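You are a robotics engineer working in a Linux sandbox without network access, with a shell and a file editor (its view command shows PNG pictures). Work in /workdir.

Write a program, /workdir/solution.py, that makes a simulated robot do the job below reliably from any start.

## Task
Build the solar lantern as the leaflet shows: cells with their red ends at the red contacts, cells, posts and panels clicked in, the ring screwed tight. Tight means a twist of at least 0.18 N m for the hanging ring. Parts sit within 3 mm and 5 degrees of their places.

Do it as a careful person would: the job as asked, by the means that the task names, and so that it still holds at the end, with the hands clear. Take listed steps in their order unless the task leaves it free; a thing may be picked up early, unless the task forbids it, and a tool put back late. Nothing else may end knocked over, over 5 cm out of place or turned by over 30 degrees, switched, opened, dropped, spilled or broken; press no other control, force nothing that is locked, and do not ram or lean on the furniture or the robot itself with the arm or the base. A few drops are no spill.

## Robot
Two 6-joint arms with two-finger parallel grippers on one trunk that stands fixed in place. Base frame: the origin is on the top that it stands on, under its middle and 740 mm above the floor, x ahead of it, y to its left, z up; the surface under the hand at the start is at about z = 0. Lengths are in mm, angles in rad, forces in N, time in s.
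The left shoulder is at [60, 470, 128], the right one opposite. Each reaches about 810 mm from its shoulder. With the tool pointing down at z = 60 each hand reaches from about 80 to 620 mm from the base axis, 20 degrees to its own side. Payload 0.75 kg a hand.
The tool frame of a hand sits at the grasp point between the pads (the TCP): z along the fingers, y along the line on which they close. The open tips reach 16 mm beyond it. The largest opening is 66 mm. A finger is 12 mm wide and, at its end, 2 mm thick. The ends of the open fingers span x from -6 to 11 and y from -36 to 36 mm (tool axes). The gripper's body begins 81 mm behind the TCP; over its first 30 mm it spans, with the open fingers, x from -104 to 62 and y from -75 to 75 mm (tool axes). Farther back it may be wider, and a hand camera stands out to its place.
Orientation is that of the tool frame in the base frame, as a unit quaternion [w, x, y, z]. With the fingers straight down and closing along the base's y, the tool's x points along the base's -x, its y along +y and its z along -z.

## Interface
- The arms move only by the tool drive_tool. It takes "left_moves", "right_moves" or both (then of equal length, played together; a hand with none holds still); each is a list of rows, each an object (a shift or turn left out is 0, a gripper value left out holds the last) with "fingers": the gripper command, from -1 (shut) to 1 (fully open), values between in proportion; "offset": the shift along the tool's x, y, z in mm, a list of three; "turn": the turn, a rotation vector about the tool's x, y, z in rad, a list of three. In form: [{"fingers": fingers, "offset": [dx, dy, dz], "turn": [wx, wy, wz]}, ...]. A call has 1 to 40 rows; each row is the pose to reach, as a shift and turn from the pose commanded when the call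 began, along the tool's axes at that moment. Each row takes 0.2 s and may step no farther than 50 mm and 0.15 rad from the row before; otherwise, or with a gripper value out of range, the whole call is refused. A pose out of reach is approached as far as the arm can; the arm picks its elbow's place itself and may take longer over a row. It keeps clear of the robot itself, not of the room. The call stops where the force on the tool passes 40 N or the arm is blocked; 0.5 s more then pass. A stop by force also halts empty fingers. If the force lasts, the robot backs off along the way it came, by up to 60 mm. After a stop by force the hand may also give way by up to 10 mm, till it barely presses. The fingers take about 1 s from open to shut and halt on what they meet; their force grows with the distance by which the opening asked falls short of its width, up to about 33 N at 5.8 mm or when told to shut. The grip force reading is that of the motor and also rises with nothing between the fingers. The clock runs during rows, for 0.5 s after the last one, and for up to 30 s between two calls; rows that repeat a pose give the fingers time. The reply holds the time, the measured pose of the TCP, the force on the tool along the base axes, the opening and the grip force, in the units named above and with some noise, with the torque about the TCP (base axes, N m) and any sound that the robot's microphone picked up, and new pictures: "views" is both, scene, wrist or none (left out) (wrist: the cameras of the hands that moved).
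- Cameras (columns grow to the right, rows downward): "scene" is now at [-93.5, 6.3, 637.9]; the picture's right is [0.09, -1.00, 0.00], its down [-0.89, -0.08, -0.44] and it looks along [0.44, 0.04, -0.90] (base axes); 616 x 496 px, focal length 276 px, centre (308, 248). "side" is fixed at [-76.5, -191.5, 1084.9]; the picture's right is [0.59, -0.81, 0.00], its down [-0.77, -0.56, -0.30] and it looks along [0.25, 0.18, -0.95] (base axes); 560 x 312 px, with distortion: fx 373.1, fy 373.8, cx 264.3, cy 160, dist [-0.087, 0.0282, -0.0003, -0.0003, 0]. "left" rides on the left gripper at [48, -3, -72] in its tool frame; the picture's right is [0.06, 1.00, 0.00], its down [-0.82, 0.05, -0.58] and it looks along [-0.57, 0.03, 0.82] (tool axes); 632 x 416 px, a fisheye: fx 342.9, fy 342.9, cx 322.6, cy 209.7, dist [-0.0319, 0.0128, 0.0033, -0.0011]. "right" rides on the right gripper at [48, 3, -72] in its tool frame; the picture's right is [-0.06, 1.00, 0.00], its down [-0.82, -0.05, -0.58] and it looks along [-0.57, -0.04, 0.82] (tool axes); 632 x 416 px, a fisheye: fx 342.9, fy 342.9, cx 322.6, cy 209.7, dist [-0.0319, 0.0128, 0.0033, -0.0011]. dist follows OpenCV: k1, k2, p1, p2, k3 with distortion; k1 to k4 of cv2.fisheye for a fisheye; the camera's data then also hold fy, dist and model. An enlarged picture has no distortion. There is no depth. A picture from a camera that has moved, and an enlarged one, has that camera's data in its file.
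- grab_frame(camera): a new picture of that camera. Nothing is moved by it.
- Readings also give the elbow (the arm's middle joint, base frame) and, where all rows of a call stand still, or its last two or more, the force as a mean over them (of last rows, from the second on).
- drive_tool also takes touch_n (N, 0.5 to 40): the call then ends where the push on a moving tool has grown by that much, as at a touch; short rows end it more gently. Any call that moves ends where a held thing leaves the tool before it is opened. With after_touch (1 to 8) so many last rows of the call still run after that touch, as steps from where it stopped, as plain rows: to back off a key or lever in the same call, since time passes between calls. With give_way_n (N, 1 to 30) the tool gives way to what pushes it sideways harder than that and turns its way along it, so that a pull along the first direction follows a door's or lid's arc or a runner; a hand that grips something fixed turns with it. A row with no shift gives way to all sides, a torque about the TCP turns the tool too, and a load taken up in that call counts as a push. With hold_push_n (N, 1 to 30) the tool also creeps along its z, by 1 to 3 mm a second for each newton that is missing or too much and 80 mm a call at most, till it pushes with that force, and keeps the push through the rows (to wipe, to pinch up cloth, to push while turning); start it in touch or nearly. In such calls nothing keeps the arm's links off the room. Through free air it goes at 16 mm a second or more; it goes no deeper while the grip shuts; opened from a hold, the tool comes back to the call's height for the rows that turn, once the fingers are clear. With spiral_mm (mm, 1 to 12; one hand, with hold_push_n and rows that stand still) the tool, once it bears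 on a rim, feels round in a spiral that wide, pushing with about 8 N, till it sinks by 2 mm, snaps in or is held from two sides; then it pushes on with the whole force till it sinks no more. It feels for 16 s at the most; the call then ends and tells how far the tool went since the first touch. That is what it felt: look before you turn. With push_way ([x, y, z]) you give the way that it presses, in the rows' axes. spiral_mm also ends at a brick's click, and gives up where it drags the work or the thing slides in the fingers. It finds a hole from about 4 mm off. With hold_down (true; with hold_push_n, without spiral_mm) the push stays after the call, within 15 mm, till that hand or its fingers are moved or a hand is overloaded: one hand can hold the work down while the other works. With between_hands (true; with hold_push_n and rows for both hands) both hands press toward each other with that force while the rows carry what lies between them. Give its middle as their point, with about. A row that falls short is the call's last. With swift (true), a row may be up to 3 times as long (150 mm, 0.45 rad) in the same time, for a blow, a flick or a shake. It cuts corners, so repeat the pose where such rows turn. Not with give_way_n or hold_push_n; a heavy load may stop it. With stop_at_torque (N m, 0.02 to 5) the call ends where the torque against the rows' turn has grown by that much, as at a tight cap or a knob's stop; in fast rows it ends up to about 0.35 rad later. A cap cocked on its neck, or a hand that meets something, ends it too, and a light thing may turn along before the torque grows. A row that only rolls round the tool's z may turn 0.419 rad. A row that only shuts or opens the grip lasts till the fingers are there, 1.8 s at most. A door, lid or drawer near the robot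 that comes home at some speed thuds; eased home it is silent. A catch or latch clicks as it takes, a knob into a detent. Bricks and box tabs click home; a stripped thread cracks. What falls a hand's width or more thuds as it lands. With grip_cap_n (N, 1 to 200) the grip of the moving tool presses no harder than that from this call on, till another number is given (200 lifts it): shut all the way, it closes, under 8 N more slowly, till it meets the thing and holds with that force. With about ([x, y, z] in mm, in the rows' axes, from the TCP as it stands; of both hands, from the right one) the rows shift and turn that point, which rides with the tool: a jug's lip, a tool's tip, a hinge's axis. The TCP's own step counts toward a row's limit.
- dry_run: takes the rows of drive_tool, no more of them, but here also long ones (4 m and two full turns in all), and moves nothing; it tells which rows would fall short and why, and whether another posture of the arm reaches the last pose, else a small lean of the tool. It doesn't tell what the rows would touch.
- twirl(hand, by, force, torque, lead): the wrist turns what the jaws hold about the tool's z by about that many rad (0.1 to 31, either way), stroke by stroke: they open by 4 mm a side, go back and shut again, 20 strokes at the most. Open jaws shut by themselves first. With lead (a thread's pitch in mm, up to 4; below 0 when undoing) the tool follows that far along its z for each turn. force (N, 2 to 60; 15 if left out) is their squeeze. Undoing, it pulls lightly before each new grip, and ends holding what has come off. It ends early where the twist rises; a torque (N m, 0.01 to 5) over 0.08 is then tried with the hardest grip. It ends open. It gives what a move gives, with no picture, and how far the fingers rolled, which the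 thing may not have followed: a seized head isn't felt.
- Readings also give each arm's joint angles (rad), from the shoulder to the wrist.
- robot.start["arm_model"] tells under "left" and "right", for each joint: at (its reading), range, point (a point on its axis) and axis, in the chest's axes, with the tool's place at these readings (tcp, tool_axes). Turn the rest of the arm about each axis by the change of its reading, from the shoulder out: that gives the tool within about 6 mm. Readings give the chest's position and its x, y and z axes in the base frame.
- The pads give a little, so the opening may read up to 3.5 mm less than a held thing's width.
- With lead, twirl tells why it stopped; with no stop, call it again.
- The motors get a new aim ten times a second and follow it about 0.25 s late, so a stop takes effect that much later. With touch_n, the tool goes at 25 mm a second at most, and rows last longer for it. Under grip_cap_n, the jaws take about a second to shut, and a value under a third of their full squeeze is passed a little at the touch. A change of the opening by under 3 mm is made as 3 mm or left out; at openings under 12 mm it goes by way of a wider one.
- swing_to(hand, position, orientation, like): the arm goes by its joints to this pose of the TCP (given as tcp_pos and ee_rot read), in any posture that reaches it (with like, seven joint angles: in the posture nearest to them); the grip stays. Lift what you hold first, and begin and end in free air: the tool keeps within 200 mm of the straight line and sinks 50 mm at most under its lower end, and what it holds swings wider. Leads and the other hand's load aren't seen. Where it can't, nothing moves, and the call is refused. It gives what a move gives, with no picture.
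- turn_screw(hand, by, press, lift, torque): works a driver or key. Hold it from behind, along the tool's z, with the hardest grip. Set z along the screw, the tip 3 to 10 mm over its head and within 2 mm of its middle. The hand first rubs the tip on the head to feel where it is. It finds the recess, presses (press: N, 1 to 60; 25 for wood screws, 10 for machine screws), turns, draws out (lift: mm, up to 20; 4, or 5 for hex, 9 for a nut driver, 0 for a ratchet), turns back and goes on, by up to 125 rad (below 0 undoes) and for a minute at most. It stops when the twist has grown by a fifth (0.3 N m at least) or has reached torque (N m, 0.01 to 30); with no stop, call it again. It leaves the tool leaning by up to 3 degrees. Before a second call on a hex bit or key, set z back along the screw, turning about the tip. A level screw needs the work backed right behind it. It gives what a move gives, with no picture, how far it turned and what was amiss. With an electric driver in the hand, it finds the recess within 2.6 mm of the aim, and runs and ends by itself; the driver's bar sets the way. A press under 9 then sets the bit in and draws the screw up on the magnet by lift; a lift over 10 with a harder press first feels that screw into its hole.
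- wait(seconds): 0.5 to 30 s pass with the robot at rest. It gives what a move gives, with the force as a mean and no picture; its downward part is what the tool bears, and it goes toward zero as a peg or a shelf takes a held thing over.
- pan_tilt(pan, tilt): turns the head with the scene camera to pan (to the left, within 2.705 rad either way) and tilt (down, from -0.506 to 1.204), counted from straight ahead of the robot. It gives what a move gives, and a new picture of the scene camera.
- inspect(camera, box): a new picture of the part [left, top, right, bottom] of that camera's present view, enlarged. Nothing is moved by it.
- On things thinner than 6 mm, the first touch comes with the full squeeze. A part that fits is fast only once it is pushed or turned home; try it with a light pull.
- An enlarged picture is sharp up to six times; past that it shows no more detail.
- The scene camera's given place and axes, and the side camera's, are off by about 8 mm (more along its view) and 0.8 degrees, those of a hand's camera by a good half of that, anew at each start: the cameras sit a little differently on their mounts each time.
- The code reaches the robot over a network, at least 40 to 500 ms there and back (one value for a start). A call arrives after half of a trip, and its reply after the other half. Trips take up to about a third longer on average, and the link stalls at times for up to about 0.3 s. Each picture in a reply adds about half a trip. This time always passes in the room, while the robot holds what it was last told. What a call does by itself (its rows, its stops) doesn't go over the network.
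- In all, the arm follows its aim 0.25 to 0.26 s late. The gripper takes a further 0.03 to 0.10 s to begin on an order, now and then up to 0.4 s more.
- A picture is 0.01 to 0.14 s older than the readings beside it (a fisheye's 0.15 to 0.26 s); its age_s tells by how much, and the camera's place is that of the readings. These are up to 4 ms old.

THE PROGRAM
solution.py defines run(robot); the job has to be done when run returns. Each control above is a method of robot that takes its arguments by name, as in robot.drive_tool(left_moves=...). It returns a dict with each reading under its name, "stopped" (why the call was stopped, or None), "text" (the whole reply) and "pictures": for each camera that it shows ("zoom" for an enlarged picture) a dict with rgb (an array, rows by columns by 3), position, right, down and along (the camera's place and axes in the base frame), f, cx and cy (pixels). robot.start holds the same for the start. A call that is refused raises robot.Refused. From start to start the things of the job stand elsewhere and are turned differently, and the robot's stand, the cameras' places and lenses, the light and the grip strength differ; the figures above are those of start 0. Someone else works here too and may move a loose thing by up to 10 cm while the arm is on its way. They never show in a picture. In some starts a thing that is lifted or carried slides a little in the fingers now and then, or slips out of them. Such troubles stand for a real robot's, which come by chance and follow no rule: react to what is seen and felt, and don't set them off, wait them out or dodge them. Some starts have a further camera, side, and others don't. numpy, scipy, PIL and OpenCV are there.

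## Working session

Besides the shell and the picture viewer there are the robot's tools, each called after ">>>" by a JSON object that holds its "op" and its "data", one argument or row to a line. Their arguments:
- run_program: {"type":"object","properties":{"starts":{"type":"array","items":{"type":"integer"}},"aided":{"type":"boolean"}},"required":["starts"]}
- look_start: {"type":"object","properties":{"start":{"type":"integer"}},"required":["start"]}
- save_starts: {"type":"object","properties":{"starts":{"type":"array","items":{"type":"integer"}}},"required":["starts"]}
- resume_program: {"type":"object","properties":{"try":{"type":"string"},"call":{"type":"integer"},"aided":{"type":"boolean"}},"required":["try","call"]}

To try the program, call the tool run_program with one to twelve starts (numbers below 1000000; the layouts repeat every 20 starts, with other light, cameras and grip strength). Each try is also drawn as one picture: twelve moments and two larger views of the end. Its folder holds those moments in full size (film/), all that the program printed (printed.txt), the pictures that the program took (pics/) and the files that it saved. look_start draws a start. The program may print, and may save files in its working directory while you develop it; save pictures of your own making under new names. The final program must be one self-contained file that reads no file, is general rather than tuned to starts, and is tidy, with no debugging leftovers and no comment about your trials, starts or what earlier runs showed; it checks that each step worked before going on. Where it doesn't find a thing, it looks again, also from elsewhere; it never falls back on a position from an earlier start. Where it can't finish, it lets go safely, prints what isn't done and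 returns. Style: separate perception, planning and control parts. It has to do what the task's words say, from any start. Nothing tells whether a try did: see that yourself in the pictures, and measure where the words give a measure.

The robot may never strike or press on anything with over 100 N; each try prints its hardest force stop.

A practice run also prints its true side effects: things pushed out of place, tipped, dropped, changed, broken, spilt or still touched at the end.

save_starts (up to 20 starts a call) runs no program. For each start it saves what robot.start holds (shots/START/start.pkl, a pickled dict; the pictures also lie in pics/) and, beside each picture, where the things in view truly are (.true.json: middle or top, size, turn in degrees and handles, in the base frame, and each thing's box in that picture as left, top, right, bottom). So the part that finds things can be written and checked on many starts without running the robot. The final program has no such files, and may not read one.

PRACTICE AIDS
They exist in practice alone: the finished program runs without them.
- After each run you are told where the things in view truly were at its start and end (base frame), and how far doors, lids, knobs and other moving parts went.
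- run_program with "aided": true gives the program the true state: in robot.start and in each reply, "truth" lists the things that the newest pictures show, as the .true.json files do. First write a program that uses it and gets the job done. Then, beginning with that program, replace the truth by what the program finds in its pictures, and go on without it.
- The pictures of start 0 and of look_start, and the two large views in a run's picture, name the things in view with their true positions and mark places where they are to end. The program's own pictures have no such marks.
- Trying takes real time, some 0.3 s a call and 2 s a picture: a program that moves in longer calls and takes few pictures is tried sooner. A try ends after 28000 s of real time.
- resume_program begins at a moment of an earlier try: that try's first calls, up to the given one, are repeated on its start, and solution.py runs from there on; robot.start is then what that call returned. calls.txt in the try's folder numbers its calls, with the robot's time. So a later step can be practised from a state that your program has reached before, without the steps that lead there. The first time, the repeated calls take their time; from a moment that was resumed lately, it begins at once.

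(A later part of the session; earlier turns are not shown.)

```bash
cd /workdir && ls && wc -l src/*.py && cat src/a_geom.py
```

```text
base0.py
build.py
dev.py
ds
mont.py
old
pics
runs
shots
solution.py
src
start0
t_find.py
t_finger.py
t_leaf.py
v
x_tiles.py
  218 src/a_geom.py
  198 src/b_kit.py
  329 src/c_track.py
  225 src/d_find.py
  253 src/e_kin.py
  163 src/f_arm.py
 1386 total
import copy
from dataclasses import dataclass

import cv2
import numpy as np
from scipy.optimize import least_squares
from scipy.spatial.transform import Rotation

# ---------------------------------------------------------------- geometry


def rot(vector):
    return cv2.Rodrigues(np.array(vector, float))[0]


def rot_x(degrees):
    return rot([np.radians(degrees), 0, 0])


def rot_y(degrees):
    return rot([0, np.radians(degrees), 0])


def rot_z(degrees):
    return rot([0, 0, np.radians(degrees)])


def rotvec(matrix):
    return Rotation.from_matrix(matrix).as_rotvec()


def from_axes(x, y, z):
    """The rotation nearest to three rounded axes."""
    u, _, v = np.linalg.svd(np.array([x, y, z], float).T)
    return u @ v


def unit(v):
    v = np.asarray(v, float)
    return v / (np.linalg.norm(v, axis=-1, keepdims=True) + 1e-12)


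def wrap(degrees, period=360.0):
    return (degrees + period / 2) % period - period / 2


class Pose:
    """A rigid placement: a @ b chains two of them, a(points) maps points."""

    def __init__(self, p=(0, 0, 0), R=None):
        self.p = np.array(p, float)
        self.R = np.eye(3) if R is None else np.array(R, float)

    def __matmul__(self, other):
        return Pose(self.R @ other.p + self.p, self.R @ other.R)

    def __call__(self, points):
        return np.asarray(points, float) @ self.R.T + self.p

    def inv(self):
        return Pose(-self.R.T @ self.p, self.R.T)

    def shifted(self, shift):
        return Pose(self.p + shift, self.R)

    def raised(self, height):
        return self.shifted([0, 0, height])

    def nudged(self, twist):
        return self @ Pose(twist[:3], rot(twist[3:]))

    def twist_to(self, other):
        step = self.inv() @ other
        return np.r_[step.p, rotvec(step.R)]

    def toward(self, other, share):
        return self.nudged(self.twist_to(other) * share)

    @property
    def yaw(self):
        return np.degrees(np.arctan2(self.R[1, 0], self.R[0, 0]))

    @property
    def lean(self):
        return np.degrees(np.arccos(np.clip(self.R[2, 2], -1, 1)))


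def flat(x, y, z=0.0, yaw=0.0):
    return Pose([x, y, z], rot_z(yaw))


def gap(a, b):
    """Distance in mm and angle in degrees between two poses."""
    twist = a.twist_to(b)
    return np.linalg.norm(twist[:3]), np.degrees(np.linalg.norm(twist[3:]))


class Solid:
    """A convex solid lofted between two outlines with equally many corners."""

    def __init__(self, lower, upper, paint, smooth=False, rims=(True, True), seen=True):
        n = len(lower)
        self.vertices = np.vstack([lower, upper]).astype(float)
        self.paint = paint
        lower, upper = self.vertices[:n], self.vertices[n:]
        nxt = np.roll(np.arange(n), -1)
        caps = [np.cross(ring - ring[0], ring[nxt] - ring[0]).sum(0) for ring in (lower, upper)]
        normals = unit(np.vstack([np.cross(upper[nxt] - lower, upper - lower[nxt])] + caps))
        anchors = np.vstack([lower, lower[:1], upper[:1]])
        outward = ((anchors - self.vertices.mean(0)) * normals).sum(1) > 0
        self.normals = np.where(outward[:, None], normals, -normals)
        self.offsets = (self.vertices @ self.normals.T).max(0)
        edges = []
        for i in range(n if seen else 0):
            edges.append((i, i + n, i, (i - 1) % n, smooth))
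            if rims[0]:
                edges.append((i, nxt[i], i, n, False))
            if rims[1]:
                edges.append((i + n, nxt[i] + n, i, n + 1, False))
        self.edges = np.array(edges, int).reshape(-1, 5)

    def skin(self):
        """Points along all edges, 3 mm apart at most."""
        lower, upper = np.split(self.vertices, 2)
        starts = np.vstack([lower, lower, upper])
        ends = np.vstack([upper, np.roll(lower, 1, 0), np.roll(upper, 1, 0)])
        return np.vstack([np.linspace(a, b, int(np.linalg.norm(b - a) / 3) + 2) for a, b in zip(starts, ends)])


def oblong(xs, ys, z):
    (x0, x1), (y0, y1) = sorted(xs), sorted(ys)
    return np.array([[x0, y0, z], [x1, y0, z], [x1, y1, z], [x0, y1, z]], float)


def circle(radius, z, corners=32):
    a = np.arange(corners) * 2 * np.pi / corners
    return np.c_[radius * np.cos(a), radius * np.sin(a), np.full(corners, float(z))]


def block(xs, ys, zs, paint, at=Pose(), **options):
    return Solid(at(oblong(xs, ys, zs[0])), at(oblong(xs, ys, zs[1])), paint, **options)


def drum(radius, zs, paint, top_radius=None, at=Pose(), corners=32, **options):
    upper = circle(radius if top_radius is None else top_radius, zs[1], corners)
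    return Solid(at(circle(radius, zs[0], corners)), at(upper), paint, smooth=True, **options)


def both(half):
    return -half, half


class Shape:
    """The solids of one rigid thing, packed into arrays."""

    def __init__(self, solids):
        self.solids = solids
        first_vertex = np.cumsum([0] + [len(s.vertices) for s in solids])
        self.first_face = np.cumsum([0] + [len(s.normals) for s in solids])[:-1]
        self.vertices = np.vstack([s.vertices for s in solids])
        self.normals = np.vstack([s.normals for s in solids])
        self.offsets = np.concatenate([s.offsets for s in solids])
        self.edges = np.vstack([s.edges + [v, v, f, f, 0]
                                for s, v, f in zip(solids, first_vertex, self.first_face)])
        self.centre = (self.vertices.min(0) + self.vertices.max(0)) / 2
        self.radius = np.linalg.norm(self.vertices - self.centre, axis=1).max()
        dots = np.vstack([s.skin() for s in solids])
        self.skin = dots[np.unique(np.round(dots / 2.5), axis=0, return_index=True)[1]]

    def cast(self, origin, rays):
        """Distance, surface normal and solid of the first hit of each ray."""
        count = len(rays)
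        depth, normal, which = np.full(count, np.inf), np.zeros((count, 3)), np.zeros(count, int)
        to_centre = self.centre - origin
        near = np.flatnonzero(np.linalg.norm(np.cross(rays, to_centre), axis=1) < self.radius)
        if len(near):
            slope = (self.normals @ rays[near].T).astype(np.float32)
            slope[np.abs(slope) < 1e-9] = 1e-9
            reach = (self.offsets - self.normals @ origin).astype(np.float32)[:, None] / slope
            entering = np.where(slope < 0, reach, -np.inf)
            enter = np.maximum.reduceat(entering, self.first_face)
            leave = np.minimum.reduceat(np.where(slope > 0, reach, np.inf), self.first_face)
            enter = np.where((enter < leave) & (enter > 0), enter, np.inf)
            depth[near], which[near] = enter.min(0), enter.argmin(0)
            normal[near] = self.normals[(entering == enter.min(0)).argmax(0)]
        return depth, normal, which

    def clearance(self, points):
        """A lower bound of each point's distance from the shape; negative inside."""
        beyond = self.normals @ points.T - self.offsets[:, None]
        return np.maximum.reduceat(beyond, self.first_face).min(0)


class Body:
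    """A frame in a tree of frames, with or without a shape."""

    def __init__(self, shape=None, local=None, parent=None):
        self.shape, self.parent = shape, parent
        self.local = local or Pose()

    @property
    def pose(self):
        return self.local if self.parent is None else self.parent.pose @ self.local

    @property
    def centre(self):
        return self.pose(self.shape.centre)

    def place(self, pose):
        self.local = pose if self.parent is None else self.parent.pose.inv() @ pose

    def attach(self, parent):
        pose = self.pose
        self.parent = parent
        self.place(pose)

    def chain(self):
        return [self] + (self.parent.chain() if self.parent else [])
```

```bash
cd /workdir && cat src/b_kit.py
```

```text
# ---------------------------------------------------------------- the kit's parts and the gripper

# Red, green, blue of a face turned up, and how freely its look may vary.
PAINTS = {
    "table": (112, 120, 126, 1.6), "room": (140, 140, 135, 2.5), "slate": (85, 97, 108, 1.0),
    "green": (60, 152, 82, 1.3), "white": (208, 213, 212, 1.0), "hole": (75, 78, 78, 1.4),
    "yellow": (220, 208, 25, 1.2), "ochre": (130, 120, 15, 1.4), "gold": (205, 170, 40, 1.2),
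    "red": (205, 50, 48, 1.2), "teal": (55, 165, 170, 1.2), "black": (42, 42, 41, 1.0),
    "frost": (250, 255, 255, 1.2), "grey": (150, 158, 156, 1.2), "paper": (225, 222, 210, 1.2),
    "mirror": (175, 175, 172, 1.3), "steel": (150, 155, 152, 2.0), "thread": (205, 203, 203, 1.6),
    "rust": (170, 75, 50, 1.8), "solar": (62, 55, 72, 1.6), "groove": (22, 22, 22, 1.0),
    "casing": (62, 60, 58, 1.0),
}
SIDES = (-1, 1)
ROD_TOP = 161.0
FINGERTIP = np.array([2.0, 0.0, 16.0])
WIDEST = 66.0


def taper(lower, upper, paint, **options):
    return Solid(oblong(*lower), oblong(*upper), paint, **options)


def spot(radius, z, paint):
    return drum(radius, (z, z + 0.05), paint, corners=20, rims=(False, True))


def base_shape():
    solids = [block(both(56), both(46), (0, 5), "green"),
              drum(3, (3, 145), "steel", corners=16, rims=(False, False)),
              drum(3, (145, ROD_TOP - 1.2), "thread", corners=16, rims=(False, False)),
              drum(3, (ROD_TOP - 1.2, ROD_TOP), "thread", 2, corners=16, rims=(False, True)),
              block(both(11), (-48, -46), (9, 19), "black", seen=False)]
    for s in SIDES:
        end, side = (s * 56, s * 53.1), (s * 46, s * 43.1)
        solids += [block(end, both(46), (0, 25), "green"), block(both(56), side, (0, 25), "green"),
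                   taper((end, both(46), 25), ((s * 56, s * 54), both(46), 27), "green"),
                   taper((both(56), side, 25), (both(56), (s * 46, s * 44), 27), "green")]
        for y in (-21, 21):
            xs, ys = (s * 33.1, s * 34.9), (y - 7, y + 7)
            solids += [block(xs, ys, (5, 18), "rust" if s > 0 else "green"),
                       taper((xs, ys, 18), ((s * 33.6, xs[1]), ys, 19.6), "red" if s > 0 else "frost")]
            solids += [block((s * 23, s * 25), (y + t * 9.5, y + t * 12.5), (5, 17), "green") for t in SIDES]
    return Shape(solids)


def cell_shape():
    lying = Pose(R=rot_y(90))
    return Shape([drum(9, (-32.5, 24.3), "teal", at=lying), drum(9, (24.3, 31.3), "red", at=lying)])


def deck_shape():
    sockets = [block(both(4.4), both(4.4), (16, 16.05), "hole", at=flat(s * 46, t * 36), rims=(False, True))
               for s in SIDES for t in SIDES]
    return Shape([block(both(56), both(46), (4, 16), "white"), drum(13, (16, 28), "white"), spot(3.7, 28, "hole"),
                  block(both(52), both(42), (0, 4), "white", seen=False)] + sockets)


def column_shape():
    strips = [block((10, 12.6), both(2.2), (7.5, 49), "gold", at=flat(0, 0, 0, a)) for a in range(0, 360, 45)]
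    return Shape([drum(12, (0, 56), "grey"), spot(3.9, 56, "hole")] + strips)


def cone_shape():
    return Shape([drum(23, (0, 13.9), "slate", rims=(False, False)),
                  drum(23, (13.9, 14), "mirror", rims=(False, True)), spot(3.7, 14, "black")])


def post_shape():
    solids = [block(both(3), both(3), (8, 93), "groove"), block(both(4), both(4), (0, 8), "black")]
    for s in SIDES:
        for t in SIDES:
            rib = (s * 1.9, s * 6), (t * 1.9, t * 6)
            solids += [block(*rib, (8, 90), "black"),
                       taper((*rib, 90), ((s * 3.55, s * 6), (t * 3.55, t * 6), 93), "black")]
    return Shape(solids)


def pane_shape(width):
    return Shape([block(both(width / 2), both(1.5), (0, 83), "frost")])


def roof_shape():
    solids = [block(both(60), both(50), (5.5, 10.6), "yellow"), drum(13, (10.6, 23), "yellow"), spot(3.7, 23, "ochre")]
    for s in SIDES:
        solids += [block(both(47.5), (s * y, s * (y + 2)), (10.6, 12.6), "yellow") for y in (15.5, 44.5)]
        solids += [block((t * 45.5, t * 47.5), (s * 17.5, s * 44.5), (10.6, 12.6), "yellow") for t in SIDES]
    return Shape(solids)


def seal_shape():
    return Shape([drum(11, (0, 8), "red"), spot(4, 8, "hole")])


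def ring_shape():
    section = circle(4, 0, 12) + [14.9, 0, 0]
    turns = [section @ rot_y(a).T + [0, 0, 31.3] for a in np.linspace(0, 360, 19)]
    hoop = [Solid(a, b, "black", smooth=True, rims=(False, False)) for a, b in zip(turns, turns[1:])]
    return Shape(hoop + [drum(11, (0, 14), "black")])


def panel_shape():
    return Shape([block(both(45), both(13), (0, 5), "solar")])


def leaflet_shape():
    return Shape([block((0, 3), both(218), (0, 298), "paper", at=Pose(R=rot_y(37)))])


def foot_shape():
    return Shape([drum(110, (0, 11), "casing", corners=8, at=flat(0, 0, 0, 22.5)),
                  drum(68, (11, 80), "casing", corners=16), drum(58, (80, 160), "casing", corners=12),
                  block((-190, -70), both(55), (0, 70), "casing")])


def mast_shape():
    return Shape([drum(48, (0, 12), "grey", corners=12), block(both(20), both(20), (0, 640), "casing", at=Pose(R=rot_y(-13)))])


def finger_shape(side):
    def section(back, xs):
        return oblong(xs, (side * 0.07 * back, side * (1.3 + 0.38 * back)), FINGERTIP[2] - back)

    tip, middle, knuckle = section(0, (-3.1, 7.0)), section(34, (-13, 14.8)), section(60, (-27, 31))
    return Shape([Solid(tip, middle, "black", rims=(True, False)), Solid(middle, knuckle, "black", seen=False),
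                  block((-27, 31), (side * 4, side * 26), (-44, -77), "black", seen=False)])


def palm_shape():
    boxes = [(both(22), both(75), (-77, -110)), (both(30), both(30), (-110, -215)),
             ((-50, -107), both(22), (-103, -152)), ((-22, -50), both(12), (-112, -135))]
    return Shape([block(*box, "black", seen=False) for box in boxes])


def lens_shape():
    return Shape([block(both(9), both(9), (-17, 0), "black", seen=False)])


def hand_down(yaw, tilt=0.0):
    """Fingers down, the camera on the side named by yaw, the wrist leaning that way by tilt."""
    return rot_z(yaw) @ rot_y(tilt) @ rot_x(180)


def grip(x, z, yaw=0.0, tilt=0.0):
    """The tool's pose in a part's frame: fingertips at height z, and x along yaw from its middle."""
    R = hand_down(yaw, tilt)
    return Pose(rot_z(yaw) @ [x, 0, z] - R @ FINGERTIP, R)


def turns(step):
    return [rot_z(a) for a in np.arange(0, 360, step)]


@dataclass(eq=False)
class Kind:
    name: str
    shape: Shape
    key: str            # the paint by which it is spotted
    period: float       # it looks the same after a turn by so many degrees; 0 if it is round
    rest: float         # height of its frame as it waits on a tray
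    width: float = 0.0  # across the grip
    grips: tuple = ()
    alike: tuple = ()   # turns in its own frame that make no difference to the build
    entry: float = 0.0  # height over its seat at which it first meets the lantern
    click: float = 0.0  # push in N that clicks it in


LEAFLET = Kind("leaflet", leaflet_shape(), "paper", 180, 0)
BASE = Kind("base", base_shape(), "green", 360, 0)
CELL = Kind("cell", cell_shape(), "teal", 360, 20, 18,
            [grip(-s * x, -4, yaw, -s * tilt) for s in SIDES for yaw in (0, 180) for x in (8, 12) for tilt in (20, 28)],
            [rot_x(a) for a in (0, -8, 8, -13, 13)], entry=14, click=18)
DECK = Kind("deck", deck_shape(), "white", 180, 8, 26,
            [grip(-2, 19.5, yaw, 21) for yaw in range(0, 360, 30)], turns(180), entry=ROD_TOP - 23)
COLUMN = Kind("LED column", column_shape(), "gold", 45, 8, 25, [grip(0, 40)], turns(45), entry=ROD_TOP - 51)
CONE = Kind("mirror cone", cone_shape(), "mirror", 0, 8, 46, [grip(0, 5)], turns(30), entry=ROD_TOP - 107)
POST = Kind("post", post_shape(), "black", 90, 9, 12, [grip(0, 73)], turns(90), entry=8, click=18)
WIDE_PANE = Kind("wide pane", pane_shape(85), "frost", 180, 8, 3, [grip(12, 71)], turns(180), entry=85)
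NARROW_PANE = Kind("narrow pane", pane_shape(65), "frost", 180, 8, 3, [grip(6, 71)], turns(180), entry=85)
ROOF = Kind("roof", roof_shape(), "yellow", 180, 8, 26,
            [grip(0, 14.5, yaw) for yaw in range(0, 360, 30)], turns(180), entry=ROD_TOP - 118.5)
SEAL = Kind("seal", seal_shape(), "red", 0, 8, 22,
            [grip(0, 2 + abs(tilt) / 12, 0, tilt) for tilt in (0, -15, 15)], turns(30), entry=ROD_TOP - 141.5)
RING = Kind("ring", ring_shape(), "black", 180, 8, 8, [grip(0, 30, 0, tilt) for tilt in (0, -20, 20)], turns(180), entry=12)
PANEL = Kind("solar panel", panel_shape(), "solar", 180, 16, 26,
             [grip(s * x, 4.5, 0, s * tilt) for s in SIDES for x in (14, 20) for tilt in (20, 28)], turns(180),
             entry=2, click=18)

# The leaflet's steps: each part and its seat in the base's frame.
STEPS = ([(CELL, flat(0, y, 14)) for y in (21, -21)]
         + [(DECK, flat(0, 0, 23)), (COLUMN, flat(0, 0, 51)), (CONE, flat(0, 0, 107))]
         + [(POST, flat(s * 46, t * 36, 31)) for s in (1, -1) for t in (1, -1)]
         + [(WIDE_PANE, flat(0, t * 36, 39)) for t in (1, -1)]
         + [(NARROW_PANE, flat(s * 46, 0, 39, 90)) for s in (1, -1)]
         + [(ROOF, flat(0, 0, 118.5)), (SEAL, flat(0, 0, 141.5)), (RING, flat(0, 0, 149.5))]
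         + [(PANEL, flat(0, y, 129.1)) for y in (31, -31)])
```

```bash
cd /workdir && cat src/c_track.py src/d_find.py
```

```text
# ---------------------------------------------------------------- perception: fitting shapes to pictures

OPPONENT = np.array([[1 / 3, 1 / 3, 1 / 3], [1.3, -1.3, 0], [-0.65, -0.65, 1.3]]).T
SLIDE = 26


def tone(rgb):
    """Log brightness and two log colour ratios."""
    return np.log(np.maximum(rgb, 0) + 25.0) @ OPPONENT


class View:
    """A picture and the frame of the camera that took it."""

    def __init__(self, picture, camera):
        self.camera = camera
        self.rgb = np.asarray(picture["rgb"], np.float32)
        self.height, self.width = self.rgb.shape[:2]
        self.f = float(picture["f"])
        self.centre = np.array([picture["cx"], picture["cy"]]) - 0.5
        self.dist = np.array(picture["dist"]) if picture.get("model") == "fisheye" else None
        self.smooth = cv2.GaussianBlur(self.rgb, (0, 0), 0.7)
        self.source, self.halved, self.gradients = self, None, {}

    def coarser(self, level):
        """The same view at 1 / 2 ** level of its size."""
        if level == 0:
            return self
        if self.halved is None:
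            half = self.halved = copy.copy(self)
            half.smooth = cv2.pyrDown(self.smooth)
            half.height, half.width = half.smooth.shape[:2]
            half.f, half.centre, half.gradients = self.f / 2, self.centre / 2, {}
        return self.halved.coarser(level - 1)

    def slopes(self, scale):
        """The gradients of the three tones in the picture shrunk by scale, with a blank border."""
        if scale not in self.gradients:
            small = cv2.resize(self.smooth, None, fx=1 / scale, fy=1 / scale, interpolation=cv2.INTER_AREA)
            tones = cv2.GaussianBlur(tone(small).astype(np.float32), (0, 0), 0.8)
            slopes = np.dstack([cv2.Sobel(tones, cv2.CV_32F, *order) / 3 for order in ((1, 0), (0, 1))])
            self.gradients[scale] = np.pad(slopes, ((SLIDE, SLIDE + 2), (SLIDE, SLIDE + 2), (0, 0)))
        return self.gradients[scale]

    def project(self, points):
        return self.project_local(self.camera.pose.inv()(np.atleast_2d(points)))

    def project_local(self, points):
        if self.dist is None:
            return points[:, :2] / np.maximum(points[:, 2:], 1.0) * self.f + self.centre
        off_axis = np.hypot(points[:, 0], points[:, 1]) + 1e-9
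        angle = np.arctan2(off_axis, points[:, 2])
        bent = angle * np.polyval(np.r_[self.dist[::-1], 1], np.minimum(angle, 1.4) ** 2)
        return points[:, :2] * (bent / off_axis * self.f)[:, None] + self.centre

    def rays(self, pixels):
        xy = (np.atleast_2d(pixels) - self.centre) / self.f
        if self.dist is None:
            return unit(np.c_[xy, np.ones(len(xy))]) @ self.camera.pose.R.T
        bent = np.hypot(xy[:, 0], xy[:, 1]) + 1e-9
        angle = bent
        for _ in range(6):
            angle = bent / np.polyval(np.r_[self.dist[::-1], 1], angle ** 2)
        return np.c_[xy * (np.sin(angle) / bent)[:, None], np.cos(angle)] @ self.camera.pose.R.T

    def on_level(self, pixels, z):
        """Where the rays through these pixels meet the level z."""
        rays, eye = self.rays(pixels), self.camera.pose.p
        return eye + rays * ((z - eye[2]) / rays[:, 2:])

    def inside(self, pixels, margin=0):
        return ((pixels >= margin) & (pixels < [self.width - 1 - margin, self.height - 1 - margin])).all(-1)

    def colours(self, pixels):
        grid = np.asarray(pixels, np.float32).reshape(len(pixels), -1, 2)
        return cv2.remap(self.smooth, grid, None, cv2.INTER_LINEAR, borderMode=cv2.BORDER_REPLICATE)


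def cast(bodies, eye, rays):
    """What each ray meets first: its distance, expected tone, the tone's spread and the body."""
    depth = np.where(rays[:, 2] < -0.05, eye[2] / np.maximum(-rays[:, 2], 0.05), np.inf)
    depth[depth > 600 + eye[2]] = np.inf
    paint = np.where(np.isfinite(depth)[:, None], PAINTS["table"], PAINTS["room"]).astype(float)
    upward, met = np.ones(len(rays)), np.full(len(rays), -1)
    for index, body in enumerate(bodies):
        pose = body.pose
        reach, normal, solid = body.shape.cast(pose.inv()(eye), rays @ pose.R)
        first = reach < depth
        if first.any():
            depth[first], met[first] = reach[first], index
            upward[first] = normal[first] @ pose.R[2]
            paint[first] = np.array([PAINTS[s.paint] for s in body.shape.solids])[solid[first]]
    shade = 0.66 + 0.34 * np.maximum(upward, -0.3)
    return depth, tone(paint[:, :3] * shade[:, None]), paint[:, 3], met


class Outline:
    """Points on the edges of one body that a view should show, with the contrast expected there."""

    def __init__(self, view, body, others, spacing=5.0):
        self.view, self.body = view, body
        shape, pose, eye = body.shape, body.pose, view.camera.pose.p
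        facing = shape.normals @ pose.inv()(eye) > shape.offsets
        one, two = facing[shape.edges[:, 2]], facing[shape.edges[:, 3]]
        edges = shape.edges[np.where(shape.edges[:, 4], one != two, one | two)]
        corners = view.project(pose(shape.vertices))
        lengths = np.minimum(np.linalg.norm(corners[edges[:, 0]] - corners[edges[:, 1]], axis=1), 900)
        ends = np.cumsum(np.r_[0, lengths])
        marks = np.arange(spacing / 2, ends[-1], spacing)
        index = np.searchsorted(ends, marks, side="right") - 1
        self.ends, self.share = edges[index, :2], ((marks - ends[index]) / lengths[index])[:, None]
        start, finish = shape.vertices[self.ends[:, 0]], shape.vertices[self.ends[:, 1]]
        self.points = start + (finish - start) * self.share
        self.pixels = view.project(pose(self.points))
        along = unit(view.project(pose(self.points + 0.1 * unit(finish - start))) - self.pixels)
        self.normals = along[:, ::-1] * [1, -1]
        self.keep(view.inside(self.pixels, 4) & (view.camera.pose.inv()(pose(self.points))[:, 2] > 10))

        bodies = [body] + [b for b in others if b is not body]
        sight = pose(self.points) - eye
        self.depth = np.linalg.norm(sight, axis=1)
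        self.keep(cast(bodies, eye, unit(sight))[0] > self.depth - 0.7)
        sides = [cast(bodies, eye, view.rays(self.pixels + self.normals * step)) for step in (-1.2, 1.2)]
        self.tones = np.stack([side[1] for side in sides], 1)
        self.spread = np.stack([side[2] for side in sides], 1)
        self.contrast = self.tones[:, 1] - self.tones[:, 0]
        clear = np.linalg.norm(self.contrast, axis=1) > 0.09
        clear |= (self.spread.max(1) > 1.5) & (sides[0][3] != sides[1][3])
        for depth, _, _, met in sides:
            clear &= (met == 0) | (depth > self.depth - 4)
        self.keep(clear)

    def __len__(self):
        return len(self.points)

    def keep(self, mask):
        for name, value in list(vars(self).items()):
            if isinstance(value, np.ndarray):
                setattr(self, name, value[mask])

    def search(self, reach):
        """Find the likeliest edges of the picture across each point, up to reach pixels away."""
        steps = np.arange(-reach - 3, reach + 4)
        line = self.pixels[:, None] + self.normals[:, None] * steps[:, None]
        along = (self.normals[:, ::-1] * [1, -1])[:, None]
        profile = sum(self.view.colours(line + along * shift) for shift in (-1.5, 0, 1.5)) / 3
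        steep = np.linalg.norm((profile[:, 2:] - profile[:, :-2]) @ OPPONENT, axis=2)
        left, middle, right = steep[:, 1:-3], steep[:, 2:-2], steep[:, 3:-1]
        offsets = steps[3:-3] + 0.5 * (right - left) / np.maximum(2 * middle - left - right, 1e-3)
        tones = tone(profile)
        before, after = tones[:, 1:-5], tones[:, 5:-1]
        change = after - before
        size = np.linalg.norm(change, axis=2)
        wanted = np.linalg.norm(self.contrast, axis=1)[:, None]
        agree = (change * unit(self.contrast)[:, None]).sum(2) / (size + 1e-9)
        unsure = (self.spread.max(1) > 1.5)[:, None] & (wanted < 0.45)
        agree = np.where(unsure, np.maximum(np.abs(agree), 0.7), agree)
        worth = np.clip((agree - 0.3) / 0.55, 0, 1) * np.clip(size / (0.05 + 0.25 * wanted), 0, 1) ** 2
        for side, seen in enumerate((before, after)):
            miss = (seen - self.tones[:, side, None]) / (self.spread[:, side, None, None] * [0.55, 0.65, 0.6])
            worth = worth / (1 + (miss ** 2).sum(2) ** 2 / 4)
        worth *= (middle > left) & (middle >= right) & (middle > 2.5) & self.view.inside(line[:, 3:-3], 2)
        best = np.argsort(-worth, axis=1)[:, :4]
        self.worth = np.take_along_axis(worth, best, 1)
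        self.offsets = np.take_along_axis(offsets, best, 1)

    def match(self, sigma):
        """How far each point lies from its edge, and how much that counts."""
        moved = ((self.view.project(self.body.pose(self.points)) - self.pixels) * self.normals).sum(1)
        miss = self.offsets - moved[:, None]
        weight = self.worth * np.exp(-0.5 * (miss / sigma) ** 2)
        total = weight.sum(1)
        return (weight * miss).sum(1) / (total + 1e-12), total / (total + 0.15)

    def jacobian(self, nodes, normals=None):
        """Pixels across the edge for each twist of each free frame."""
        normals = self.normals if normals is None else normals
        world = self.body.pose(self.points)
        here = self.view.project(world)
        slope = np.stack([((self.view.project(world + 0.05 * axis) - here) * normals).sum(1) / 0.05
                          for axis in np.eye(3)], 1)
        carriers, holders = self.body.chain(), self.view.camera.chain()
        J = np.zeros((len(world), 6 * len(nodes)))
        for i, node in enumerate(nodes):
            sign = (node in carriers) - (node in holders)
            if sign:
                pose = node.pose
                J[:, 6 * i:6 * i + 6] = sign * np.c_[slope @ pose.R, np.cross(world - pose.p, slope) @ pose.R]
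        return J

    def noise(self):
        """Pixel error of one point, widened since neighbours err together."""
        return 2.5 * np.hypot(0.4, 0.1 * self.view.f / self.depth)

    def trust(self):
        """Bold edges count more than faint creases."""
        return np.clip(np.linalg.norm(self.contrast, axis=1) / 0.5, 0.3, 1.3)

    def support(self):
        """The share of the points that lie on a fitting edge."""
        if not len(self):
            return 0.0
        tolerance = np.hypot(1.0, 0.3 * self.view.f / self.depth)[:, None]
        return float(np.average(self.match(tolerance)[1] > 0.5, weights=self.trust()))


def spread(xy=0.0, z=0.0, lean=0.0, yaw=0.0):
    """Standard deviations (mm, degrees) of a frame along and about its own axes."""
    return np.r_[np.ones(2) * xy, z, np.radians(np.r_[np.ones(2) * lean, yaw])] + 1e-5


class Fit:
    """Moves free frames so that the shapes' edges fall on the pictures' edges."""

    def __init__(self, free, others):
        self.nodes = list(free)
        self.others = others
        self.priors = [node.local for node in self.nodes]
        self.stiffness = 1 / np.concatenate([free[node] for node in self.nodes]) ** 2
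        self.outlines = []
        self.covariance = np.diag(1 / self.stiffness)

    def state(self):
        return [node.local for node in self.nodes]

    def restore(self, state):
        for node, local in zip(self.nodes, state):
            node.local = local

    def drift(self):
        return np.concatenate([prior.twist_to(node.local) for prior, node in zip(self.priors, self.nodes)])

    def step(self, rows):
        H, g = np.diag(self.stiffness), -self.stiffness * self.drift()
        for J, miss, weight in rows:
            H += J.T @ (J * weight[:, None])
            g += J.T @ (miss * weight)
        self.covariance = np.linalg.inv(H)
        for node, twist in zip(self.nodes, (self.covariance @ g).reshape(-1, 6)):
            node.local = node.local.nudged(twist)

    def trace(self, sights, spacing):
        outlines = [Outline(view, body, self.others, spacing) for view, bodies in sights for body in bodies]
        return [outline for outline in outlines if len(outline)]

    def refine(self, sights, play=1.0, finest=True):
        """sights pairs each view with the bodies to fit in it; play is how far off they may be, in mm."""
        passes = [play / 2 ** i for i in range(8) if i == 0 or play / 2 ** i > 0.45]
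        for error in passes[:None if finest else 3]:
            self.outlines, reaches = [], []
            for view, bodies in sights:
                for body in bodies:
                    pixels = error * view.f / np.linalg.norm(body.centre - view.camera.pose.p)
                    level = int(np.clip(np.ceil(np.log2(pixels / 6)), 0, 3))
                    for outline in self.trace([(view.coarser(level), [body])], 3.0 if level else 4.5):
                        reaches.append(int(np.clip(1.5 * pixels / 2 ** level + 1, 3, 14)))
                        outline.search(reaches[-1])
                        self.outlines.append(outline)
            jacobians = [outline.jacobian(self.nodes) for outline in self.outlines]
            for share in np.linspace(1, 0, 7):
                rows = []
                for outline, J, reach in zip(self.outlines, jacobians, reaches):
                    sigma = 0.9 * (reach / 1.8) ** share
                    miss, weight = outline.match(sigma)
                    rows.append((J, miss, weight * outline.trust() / (outline.noise() ** 2 + sigma ** 2)))
                self.step(rows)
        return self

    def support(self, body=None, view=None):
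        """Share and number of the traced points that the pictures bear out."""
        chosen = [o for o in self.outlines if body in (None, o.body) and view in (None, o.view.source)]
        found = sum(o.support() * len(o) for o in chosen)
        return found / max(1, sum(map(len, chosen))), found

    def shifts(self, view, bodies, reach, count):
        """Slide the bodies' outline over the picture: its best shifts and their scores."""
        scale = max(1.0, reach / SLIDE)
        outlines = self.trace([(view, bodies)], 2.5 * scale + 2)
        if sum(map(len, outlines)) < 8:
            return outlines, []
        r = int(reach / scale + 1e-6)
        slopes = view.slopes(scale)[SLIDE - r:, SLIDE - r:]
        score = np.zeros((2 * r + 1, 2 * r + 1), np.float32)
        for o in outlines:
            wanted = np.linalg.norm(o.contrast, axis=1)
            filters = (o.normals[:, :, None] * unit(o.contrast)[:, None]).reshape(-1, 6).astype(np.float32)
            for (u, v), mix, size in zip(np.round((o.pixels + 0.5) / scale - 0.5).astype(int), filters, wanted):
                window = slopes[v:v + 2 * r + 1, u:u + 2 * r + 1]
                score += np.clip(window @ mix / (0.04 + 0.35 * size), -0.2, 1) * min(1.0, 0.3 + size)
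        score /= sum(map(len, outlines)) + 10
        rows, columns = np.nonzero(score == cv2.dilate(score, np.ones((5, 5), np.uint8)))
        best = np.argsort(-score[rows, columns])[:count]
        return outlines, [(score[rows[i], columns[i]], (np.array([columns[i], rows[i]]) - r) * scale) for i in best]

    def follow(self, outlines, shift):
        """Move the free frames so that the outlines shift by so many pixels."""
        count = sum(map(len, outlines))
        for _ in range(3):
            rows = []
            for o in outlines:
                miss = o.pixels + shift - o.view.project(o.body.pose(o.points))
                for axis in range(2):
                    J = o.jacobian(self.nodes, np.tile(np.eye(2)[axis], (len(o), 1)))
                    rows.append((J, miss[:, axis], np.full(len(o), 1.0 / count)))
            self.step(rows)

    def acquire(self, view, bodies, reach, variants=(), tries=3, play=5.0):
        """Search widely. Each variant is a frame and a twist to try on it first."""
        start, found = self.state(), []
        for node, twist in [(self.nodes[0], np.zeros(6))] + list(variants):
            self.restore(start)
            node.local = node.local.nudged(twist)
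            outlines, peaks = self.shifts(view, bodies, reach, 2)
            found += [(score, shift, outlines, self.state()) for score, shift in peaks]
        best, priors = (-1, start), self.priors
        for _, shift, outlines, state in sorted(found, key=lambda entry: -entry[0])[:tries]:
            self.restore(state)
            self.priors = state
            self.follow(outlines, shift)
            self.priors = priors
            self.refine([(view, bodies)], play, finest=False)
            share, count = self.support()
            merit = share * np.sqrt(count) * np.exp(-0.01 * (self.stiffness * self.drift() ** 2).sum())
            if merit > best[0]:
                best = merit, self.state()
        self.restore(best[1])
        return self.refine([(view, bodies)])


# ---------------------------------------------------------------- perception: cameras and their calibration

TABLE_GREY = np.array([135.0, 140.0, 142.0])


def camera_pose(picture):
    return Pose(picture["position"], from_axes(picture["right"], picture["down"], picture["along"]))


class Camera:
    """One of the robot's cameras, with its colours balanced on the bare table."""

    def __init__(self, link, name, body):
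        self.link, self.name, self.body = link, name, body
        self.whole = View(link.robot.start["pictures"][name], body)
        self.gain = np.ones(3)

    def balance(self, around, others):
        view = self.view()
        points = np.array(around) * [1, 1, 0] + np.vstack([circle(r, 0) for r in (80, 95, 110)])
        pixels = view.project(points)
        bare = view.inside(pixels, 3) & (cast(others, self.body.pose.p, view.rays(pixels))[3] < 0)
        if bare.sum() > 10:
            self.gain = self.gain * TABLE_GREY / np.median(view.colours(pixels[bare])[:, 0], axis=0)

    def view(self, points=None, margin=12):
        """A new picture, enlarged to the given points if that shows them better."""
        box = None
        if points is not None:
            size = np.array([self.whole.width, self.whole.height])
            pixels = np.clip(self.whole.project(points), 0, size)
            middle, half = (pixels.min(0) + pixels.max(0)) / 2, np.maximum(np.ptp(pixels, axis=0) / 2 + margin, 40)
            box = np.r_[np.maximum(middle - half, 0), np.minimum(middle + half, size)].astype(int)
        if box is None or max(box[2:] - box[:2]) > 440:
            picture = self.link.call("grab_frame", camera=self.name)["pictures"][self.name]
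        else:
            picture = self.link.call("inspect", camera=self.name, box=box.tolist())["pictures"]["zoom"]
        return View(dict(picture, rgb=picture["rgb"] * self.gain), self.body)


def corners_of(bodies):
    return np.vstack([body.pose(body.shape.vertices) for body in bodies])


@dataclass
class Sighting:
    """Where a frame that carries a camera was seen to be, relative to a landmark."""
    hand: object
    q: np.ndarray
    landmark: Body
    frame: Pose
    camera: Pose
    whitening: np.ndarray


class Calibration:
    """Finds the joints' offsets and the cameras' mounts from sightings of things that lie flat."""

    ARM_SPREAD = np.r_[np.radians([3, 3, 3, 3, 3, 3]), 0.003, 0.003, 0.01, spread(4, 5, 0.5, 0.5)]

    def __init__(self, hands, scene):
        self.hands, self.scene = hands, scene
        self.given = [hand.camera.local for hand in hands] + [scene.local]
        self.values = np.zeros(36)
        self.sightings, self.tips = [], []

    def add(self, fit, hand, landmark):
        """Keep a fit whose first free frame was the hand's tool, or the scene camera if hand is None."""
        slop = spread(0.3, 0.3, 0.07, 0.07) if hand else spread(0.3, 0.5, 0.02, 0.03)
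        whitening = np.linalg.cholesky(np.linalg.inv(fit.covariance[:6, :6] + np.diag(slop ** 2))).T
        self.sightings.append(Sighting(hand, hand and hand.q, landmark, landmark.pose.inv() @ fit.nodes[0].pose,
                                       hand.camera.local if hand else Pose(), whitening))

    def add_fingers(self, hand):
        """Keep where the hand's camera, as it is mounted now, sees the fingertips."""
        tips = FINGERTIP + [[0, s * WIDEST / 2, 0] for s in SIDES]
        self.tips.append((hand, tips, hand.camera.local.inv()(tips)))

    def apply(self, values):
        for hand, given, own in zip(self.hands, self.given, values[:30].reshape(2, 15)):
            hand.offsets, hand.flex[[1, 2, 4]] = own[:6], own[6:9]
            hand.camera.local = given.nudged(own[9:])
        self.scene.local = self.given[2].nudged(values[30:36])

    def solve(self):
        """Returns each sighting's miss, in standard deviations."""
        landmarks = list({s.landmark: None for s in self.sightings})
        starts = [landmark.pose for landmark in landmarks]
        scale = np.r_[self.ARM_SPREAD, self.ARM_SPREAD, spread(8, 14, 0.9, 0.9), np.tile([60, 60, 0.3], len(starts))]

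        def misses(scaled):
            values = scaled * scale
            self.apply(values)
            for landmark, start, (x, y, yaw) in zip(landmarks, starts, values[36:].reshape(-1, 3)):
                landmark.place(start.nudged([x, y, 0, 0, 0, yaw]))
            rows = []
            for s in self.sightings:
                eye = s.hand.chain.pose(s.q + s.hand.error(s.q)) @ s.hand.camera.local if s.hand else self.scene.pose
                rows.append(s.whitening @ (s.landmark.pose @ s.frame).twist_to(eye @ s.camera.inv()))
            rows += [(hand.camera.local(seen) - tips).ravel() / 0.3 for hand, tips, seen in self.tips]
            return np.concatenate(rows + [scaled])

        result = least_squares(misses, np.r_[self.values, np.zeros(3 * len(starts))] / scale,
                               loss="soft_l1", f_scale=2.5, max_nfev=25, ftol=1e-4)
        rest = misses(result.x)
        self.values = (result.x * scale)[:36]
        for hand in self.hands:
            hand.tool.local = Pose()
            hand.update(hand.q, hand.width)
        return np.linalg.norm(rest[:6 * len(self.sightings)].reshape(-1, 6), axis=1) / np.sqrt(6)


# ---------------------------------------------------------------- perception: finding things


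class Part(Body):
    def __init__(self, kind, pose):
        super().__init__(kind.shape, pose)
        self.kind = kind


def likeness(tones, wanted):
    """From 0 to 1, how like the wanted tones these are."""
    chroma = 0.13 + 0.3 * np.linalg.norm(wanted[..., 1:], axis=-1)
    miss = tones - wanted
    return np.exp(-0.5 * ((miss[..., 0] / 0.3) ** 2 + (miss[..., 1:] ** 2).sum(-1) / chroma ** 2))


def filling(view, body, others):
    """How well the colours inside a body's outline match its paints."""
    pixels = view.project(body.pose(body.shape.vertices))
    low, high = np.maximum(pixels.min(0), 0), np.minimum(pixels.max(0), [view.width - 1, view.height - 1])
    if (high - low).min() < 3:
        return 0.0
    grid = np.stack(np.meshgrid(*np.linspace(low, high, 36).T), -1).reshape(-1, 2)
    _, wanted, _, met = cast([body] + [b for b in others if b is not body], view.camera.pose.p, view.rays(grid))
    if (met == 0).sum() < 10:
        return 0.0
    seen, wanted = tone(view.colours(grid[met == 0])[:, 0]), wanted[met == 0]
    even = np.abs(seen[:, 0] - wanted[:, 0] - np.median(seen[:, 0] - wanted[:, 0])) < 0.15
    return float(likeness(seen, wanted).mean() * (0.4 + 0.6 * even.mean()))


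def in_workspace(points):
    return (points[..., 0] > -60) & (points[..., 0] < 620) & (np.abs(points[..., 1]) < 480)


def yaw_variants(body, angles):
    """Twists that turn a body about the vertical."""
    return [(body, np.r_[0, 0, 0, body.pose.R[2] * np.radians(a)]) for a in angles if a]


def redness(view, part, pose):
    """How red the picture is where the part's red pieces would be."""
    pieces = [solid.vertices.mean(0) for solid in part.shape.solids if solid.paint in ("red", "rust")]
    return tone(view.colours(view.project(pose(pieces)))[:, 0])[:, 1].mean()


def sweep(view, kind, rest, others):
    """Slide a kind's outline, turned every way, over each patch of a view that has its colour and no known body.

    Returns (score, pose) of the likeliest places."""
    middle = rest(kind.shape.centre * [1, 1, 0] + [0, 0, np.median(kind.shape.skin[:, 2])])
    grid = np.stack(np.meshgrid(np.arange(0, view.width, 4), np.arange(0, view.height, 4)), -1).reshape(-1, 2)
    colour = likeness(tone(view.colours(grid)[:, 0]), tone(0.85 * np.array(PAINTS[kind.key][:3])))
    grid = grid[(colour > 0.3) & in_workspace(view.on_level(grid, middle[2]))]
    grid = grid[cast(others, view.camera.pose.p, view.rays(grid))[3] < 0]
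    patches, counts = np.unique(grid // (4 * SLIDE), axis=0, return_counts=True)
    period = np.clip(kind.period if rest.lean < 1 else 180, 1, 180)
    step = np.clip(900 / np.ptp(rest(kind.shape.vertices), axis=0)[:2].max(), 6, 23)
    found = []
    for anchor in (patches[counts > 3] + 0.5) * 4 * SLIDE:
        for yaw in np.linspace(-period / 2, period / 2, int(period / step) + 1, endpoint=False):
            def lying_at(pixel):
                return Pose(view.on_level(pixel, middle[2])[0] - rot_z(yaw) @ middle, rot_z(yaw)) @ rest

            trial = Body(kind.shape, lying_at(anchor))
            for score, shift in Fit({trial: spread()}, []).shifts(view, [trial], 2 * SLIDE, 3)[1]:
                if np.abs(grid - (anchor + shift)).max(1).min() < 14:
                    found.append((score, lying_at(anchor + shift)))
    return found


def confirm(view, part, others, doubt=0.7):
    """Fit a part that lies within some millimetres of where it is placed; returns how well it matches."""
    def refined(play):
        free = {part: upright(part.pose, spread(10, doubt, 1.5, 15 if part.kind.period else 0))}
        return Fit(free, others).refine([(view, [part])], play)

    refined(6.0)
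    if part.kind.period > 180:
        part.local = max([part.local, part.local @ flat(0, 0, 0, 180)], key=lambda pose: redness(view, part, pose))
    return refined(2.0).support()[0] * np.sqrt(filling(view, part, others))


def upright(pose, deviations):
    """Deviations along and about the room's axes, as they apply in a frame that lies at this pose."""
    return np.sqrt(deviations.reshape(2, 3) ** 2 @ pose.R ** 2).ravel()


def overlap(a, b):
    return min(one.shape.clearance(one.pose.inv()(two.pose(two.shape.skin))).min() for one, two in ((a, b), (b, a))) < 2


def find_parts(views, kinds, others, doubt=0.7):
    """Look for one part for each entry of kinds; returns those that were found."""
    candidates = []
    for kind in dict.fromkeys(kinds):
        places = [(score, pose, view) for view in views for score, pose in sweep(view, kind, flat(0, 0, kind.rest), others)]
        tried = []
        for _, pose, view in sorted(places, key=lambda entry: -entry[0]):
            part = Part(kind, pose)
            if (len(tried) < 3 + 2 * kinds.count(kind) and view.inside(view.project(corners_of([part]))).mean() > 0.7
                    and all(np.linalg.norm(part.centre - other.centre) > 20 for other in tried)):
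                tried.append(part)
                candidates.append((confirm(view, part, others, doubt), part))
    found, missing = [], list(kinds)
    for match, part in sorted(candidates, key=lambda entry: -entry[0]):
        part.match = match
        if match > 0.42 and part.kind in missing and not any(overlap(part, other) for other in found):
            missing.remove(part.kind)
            found.append(part)
    return found
```

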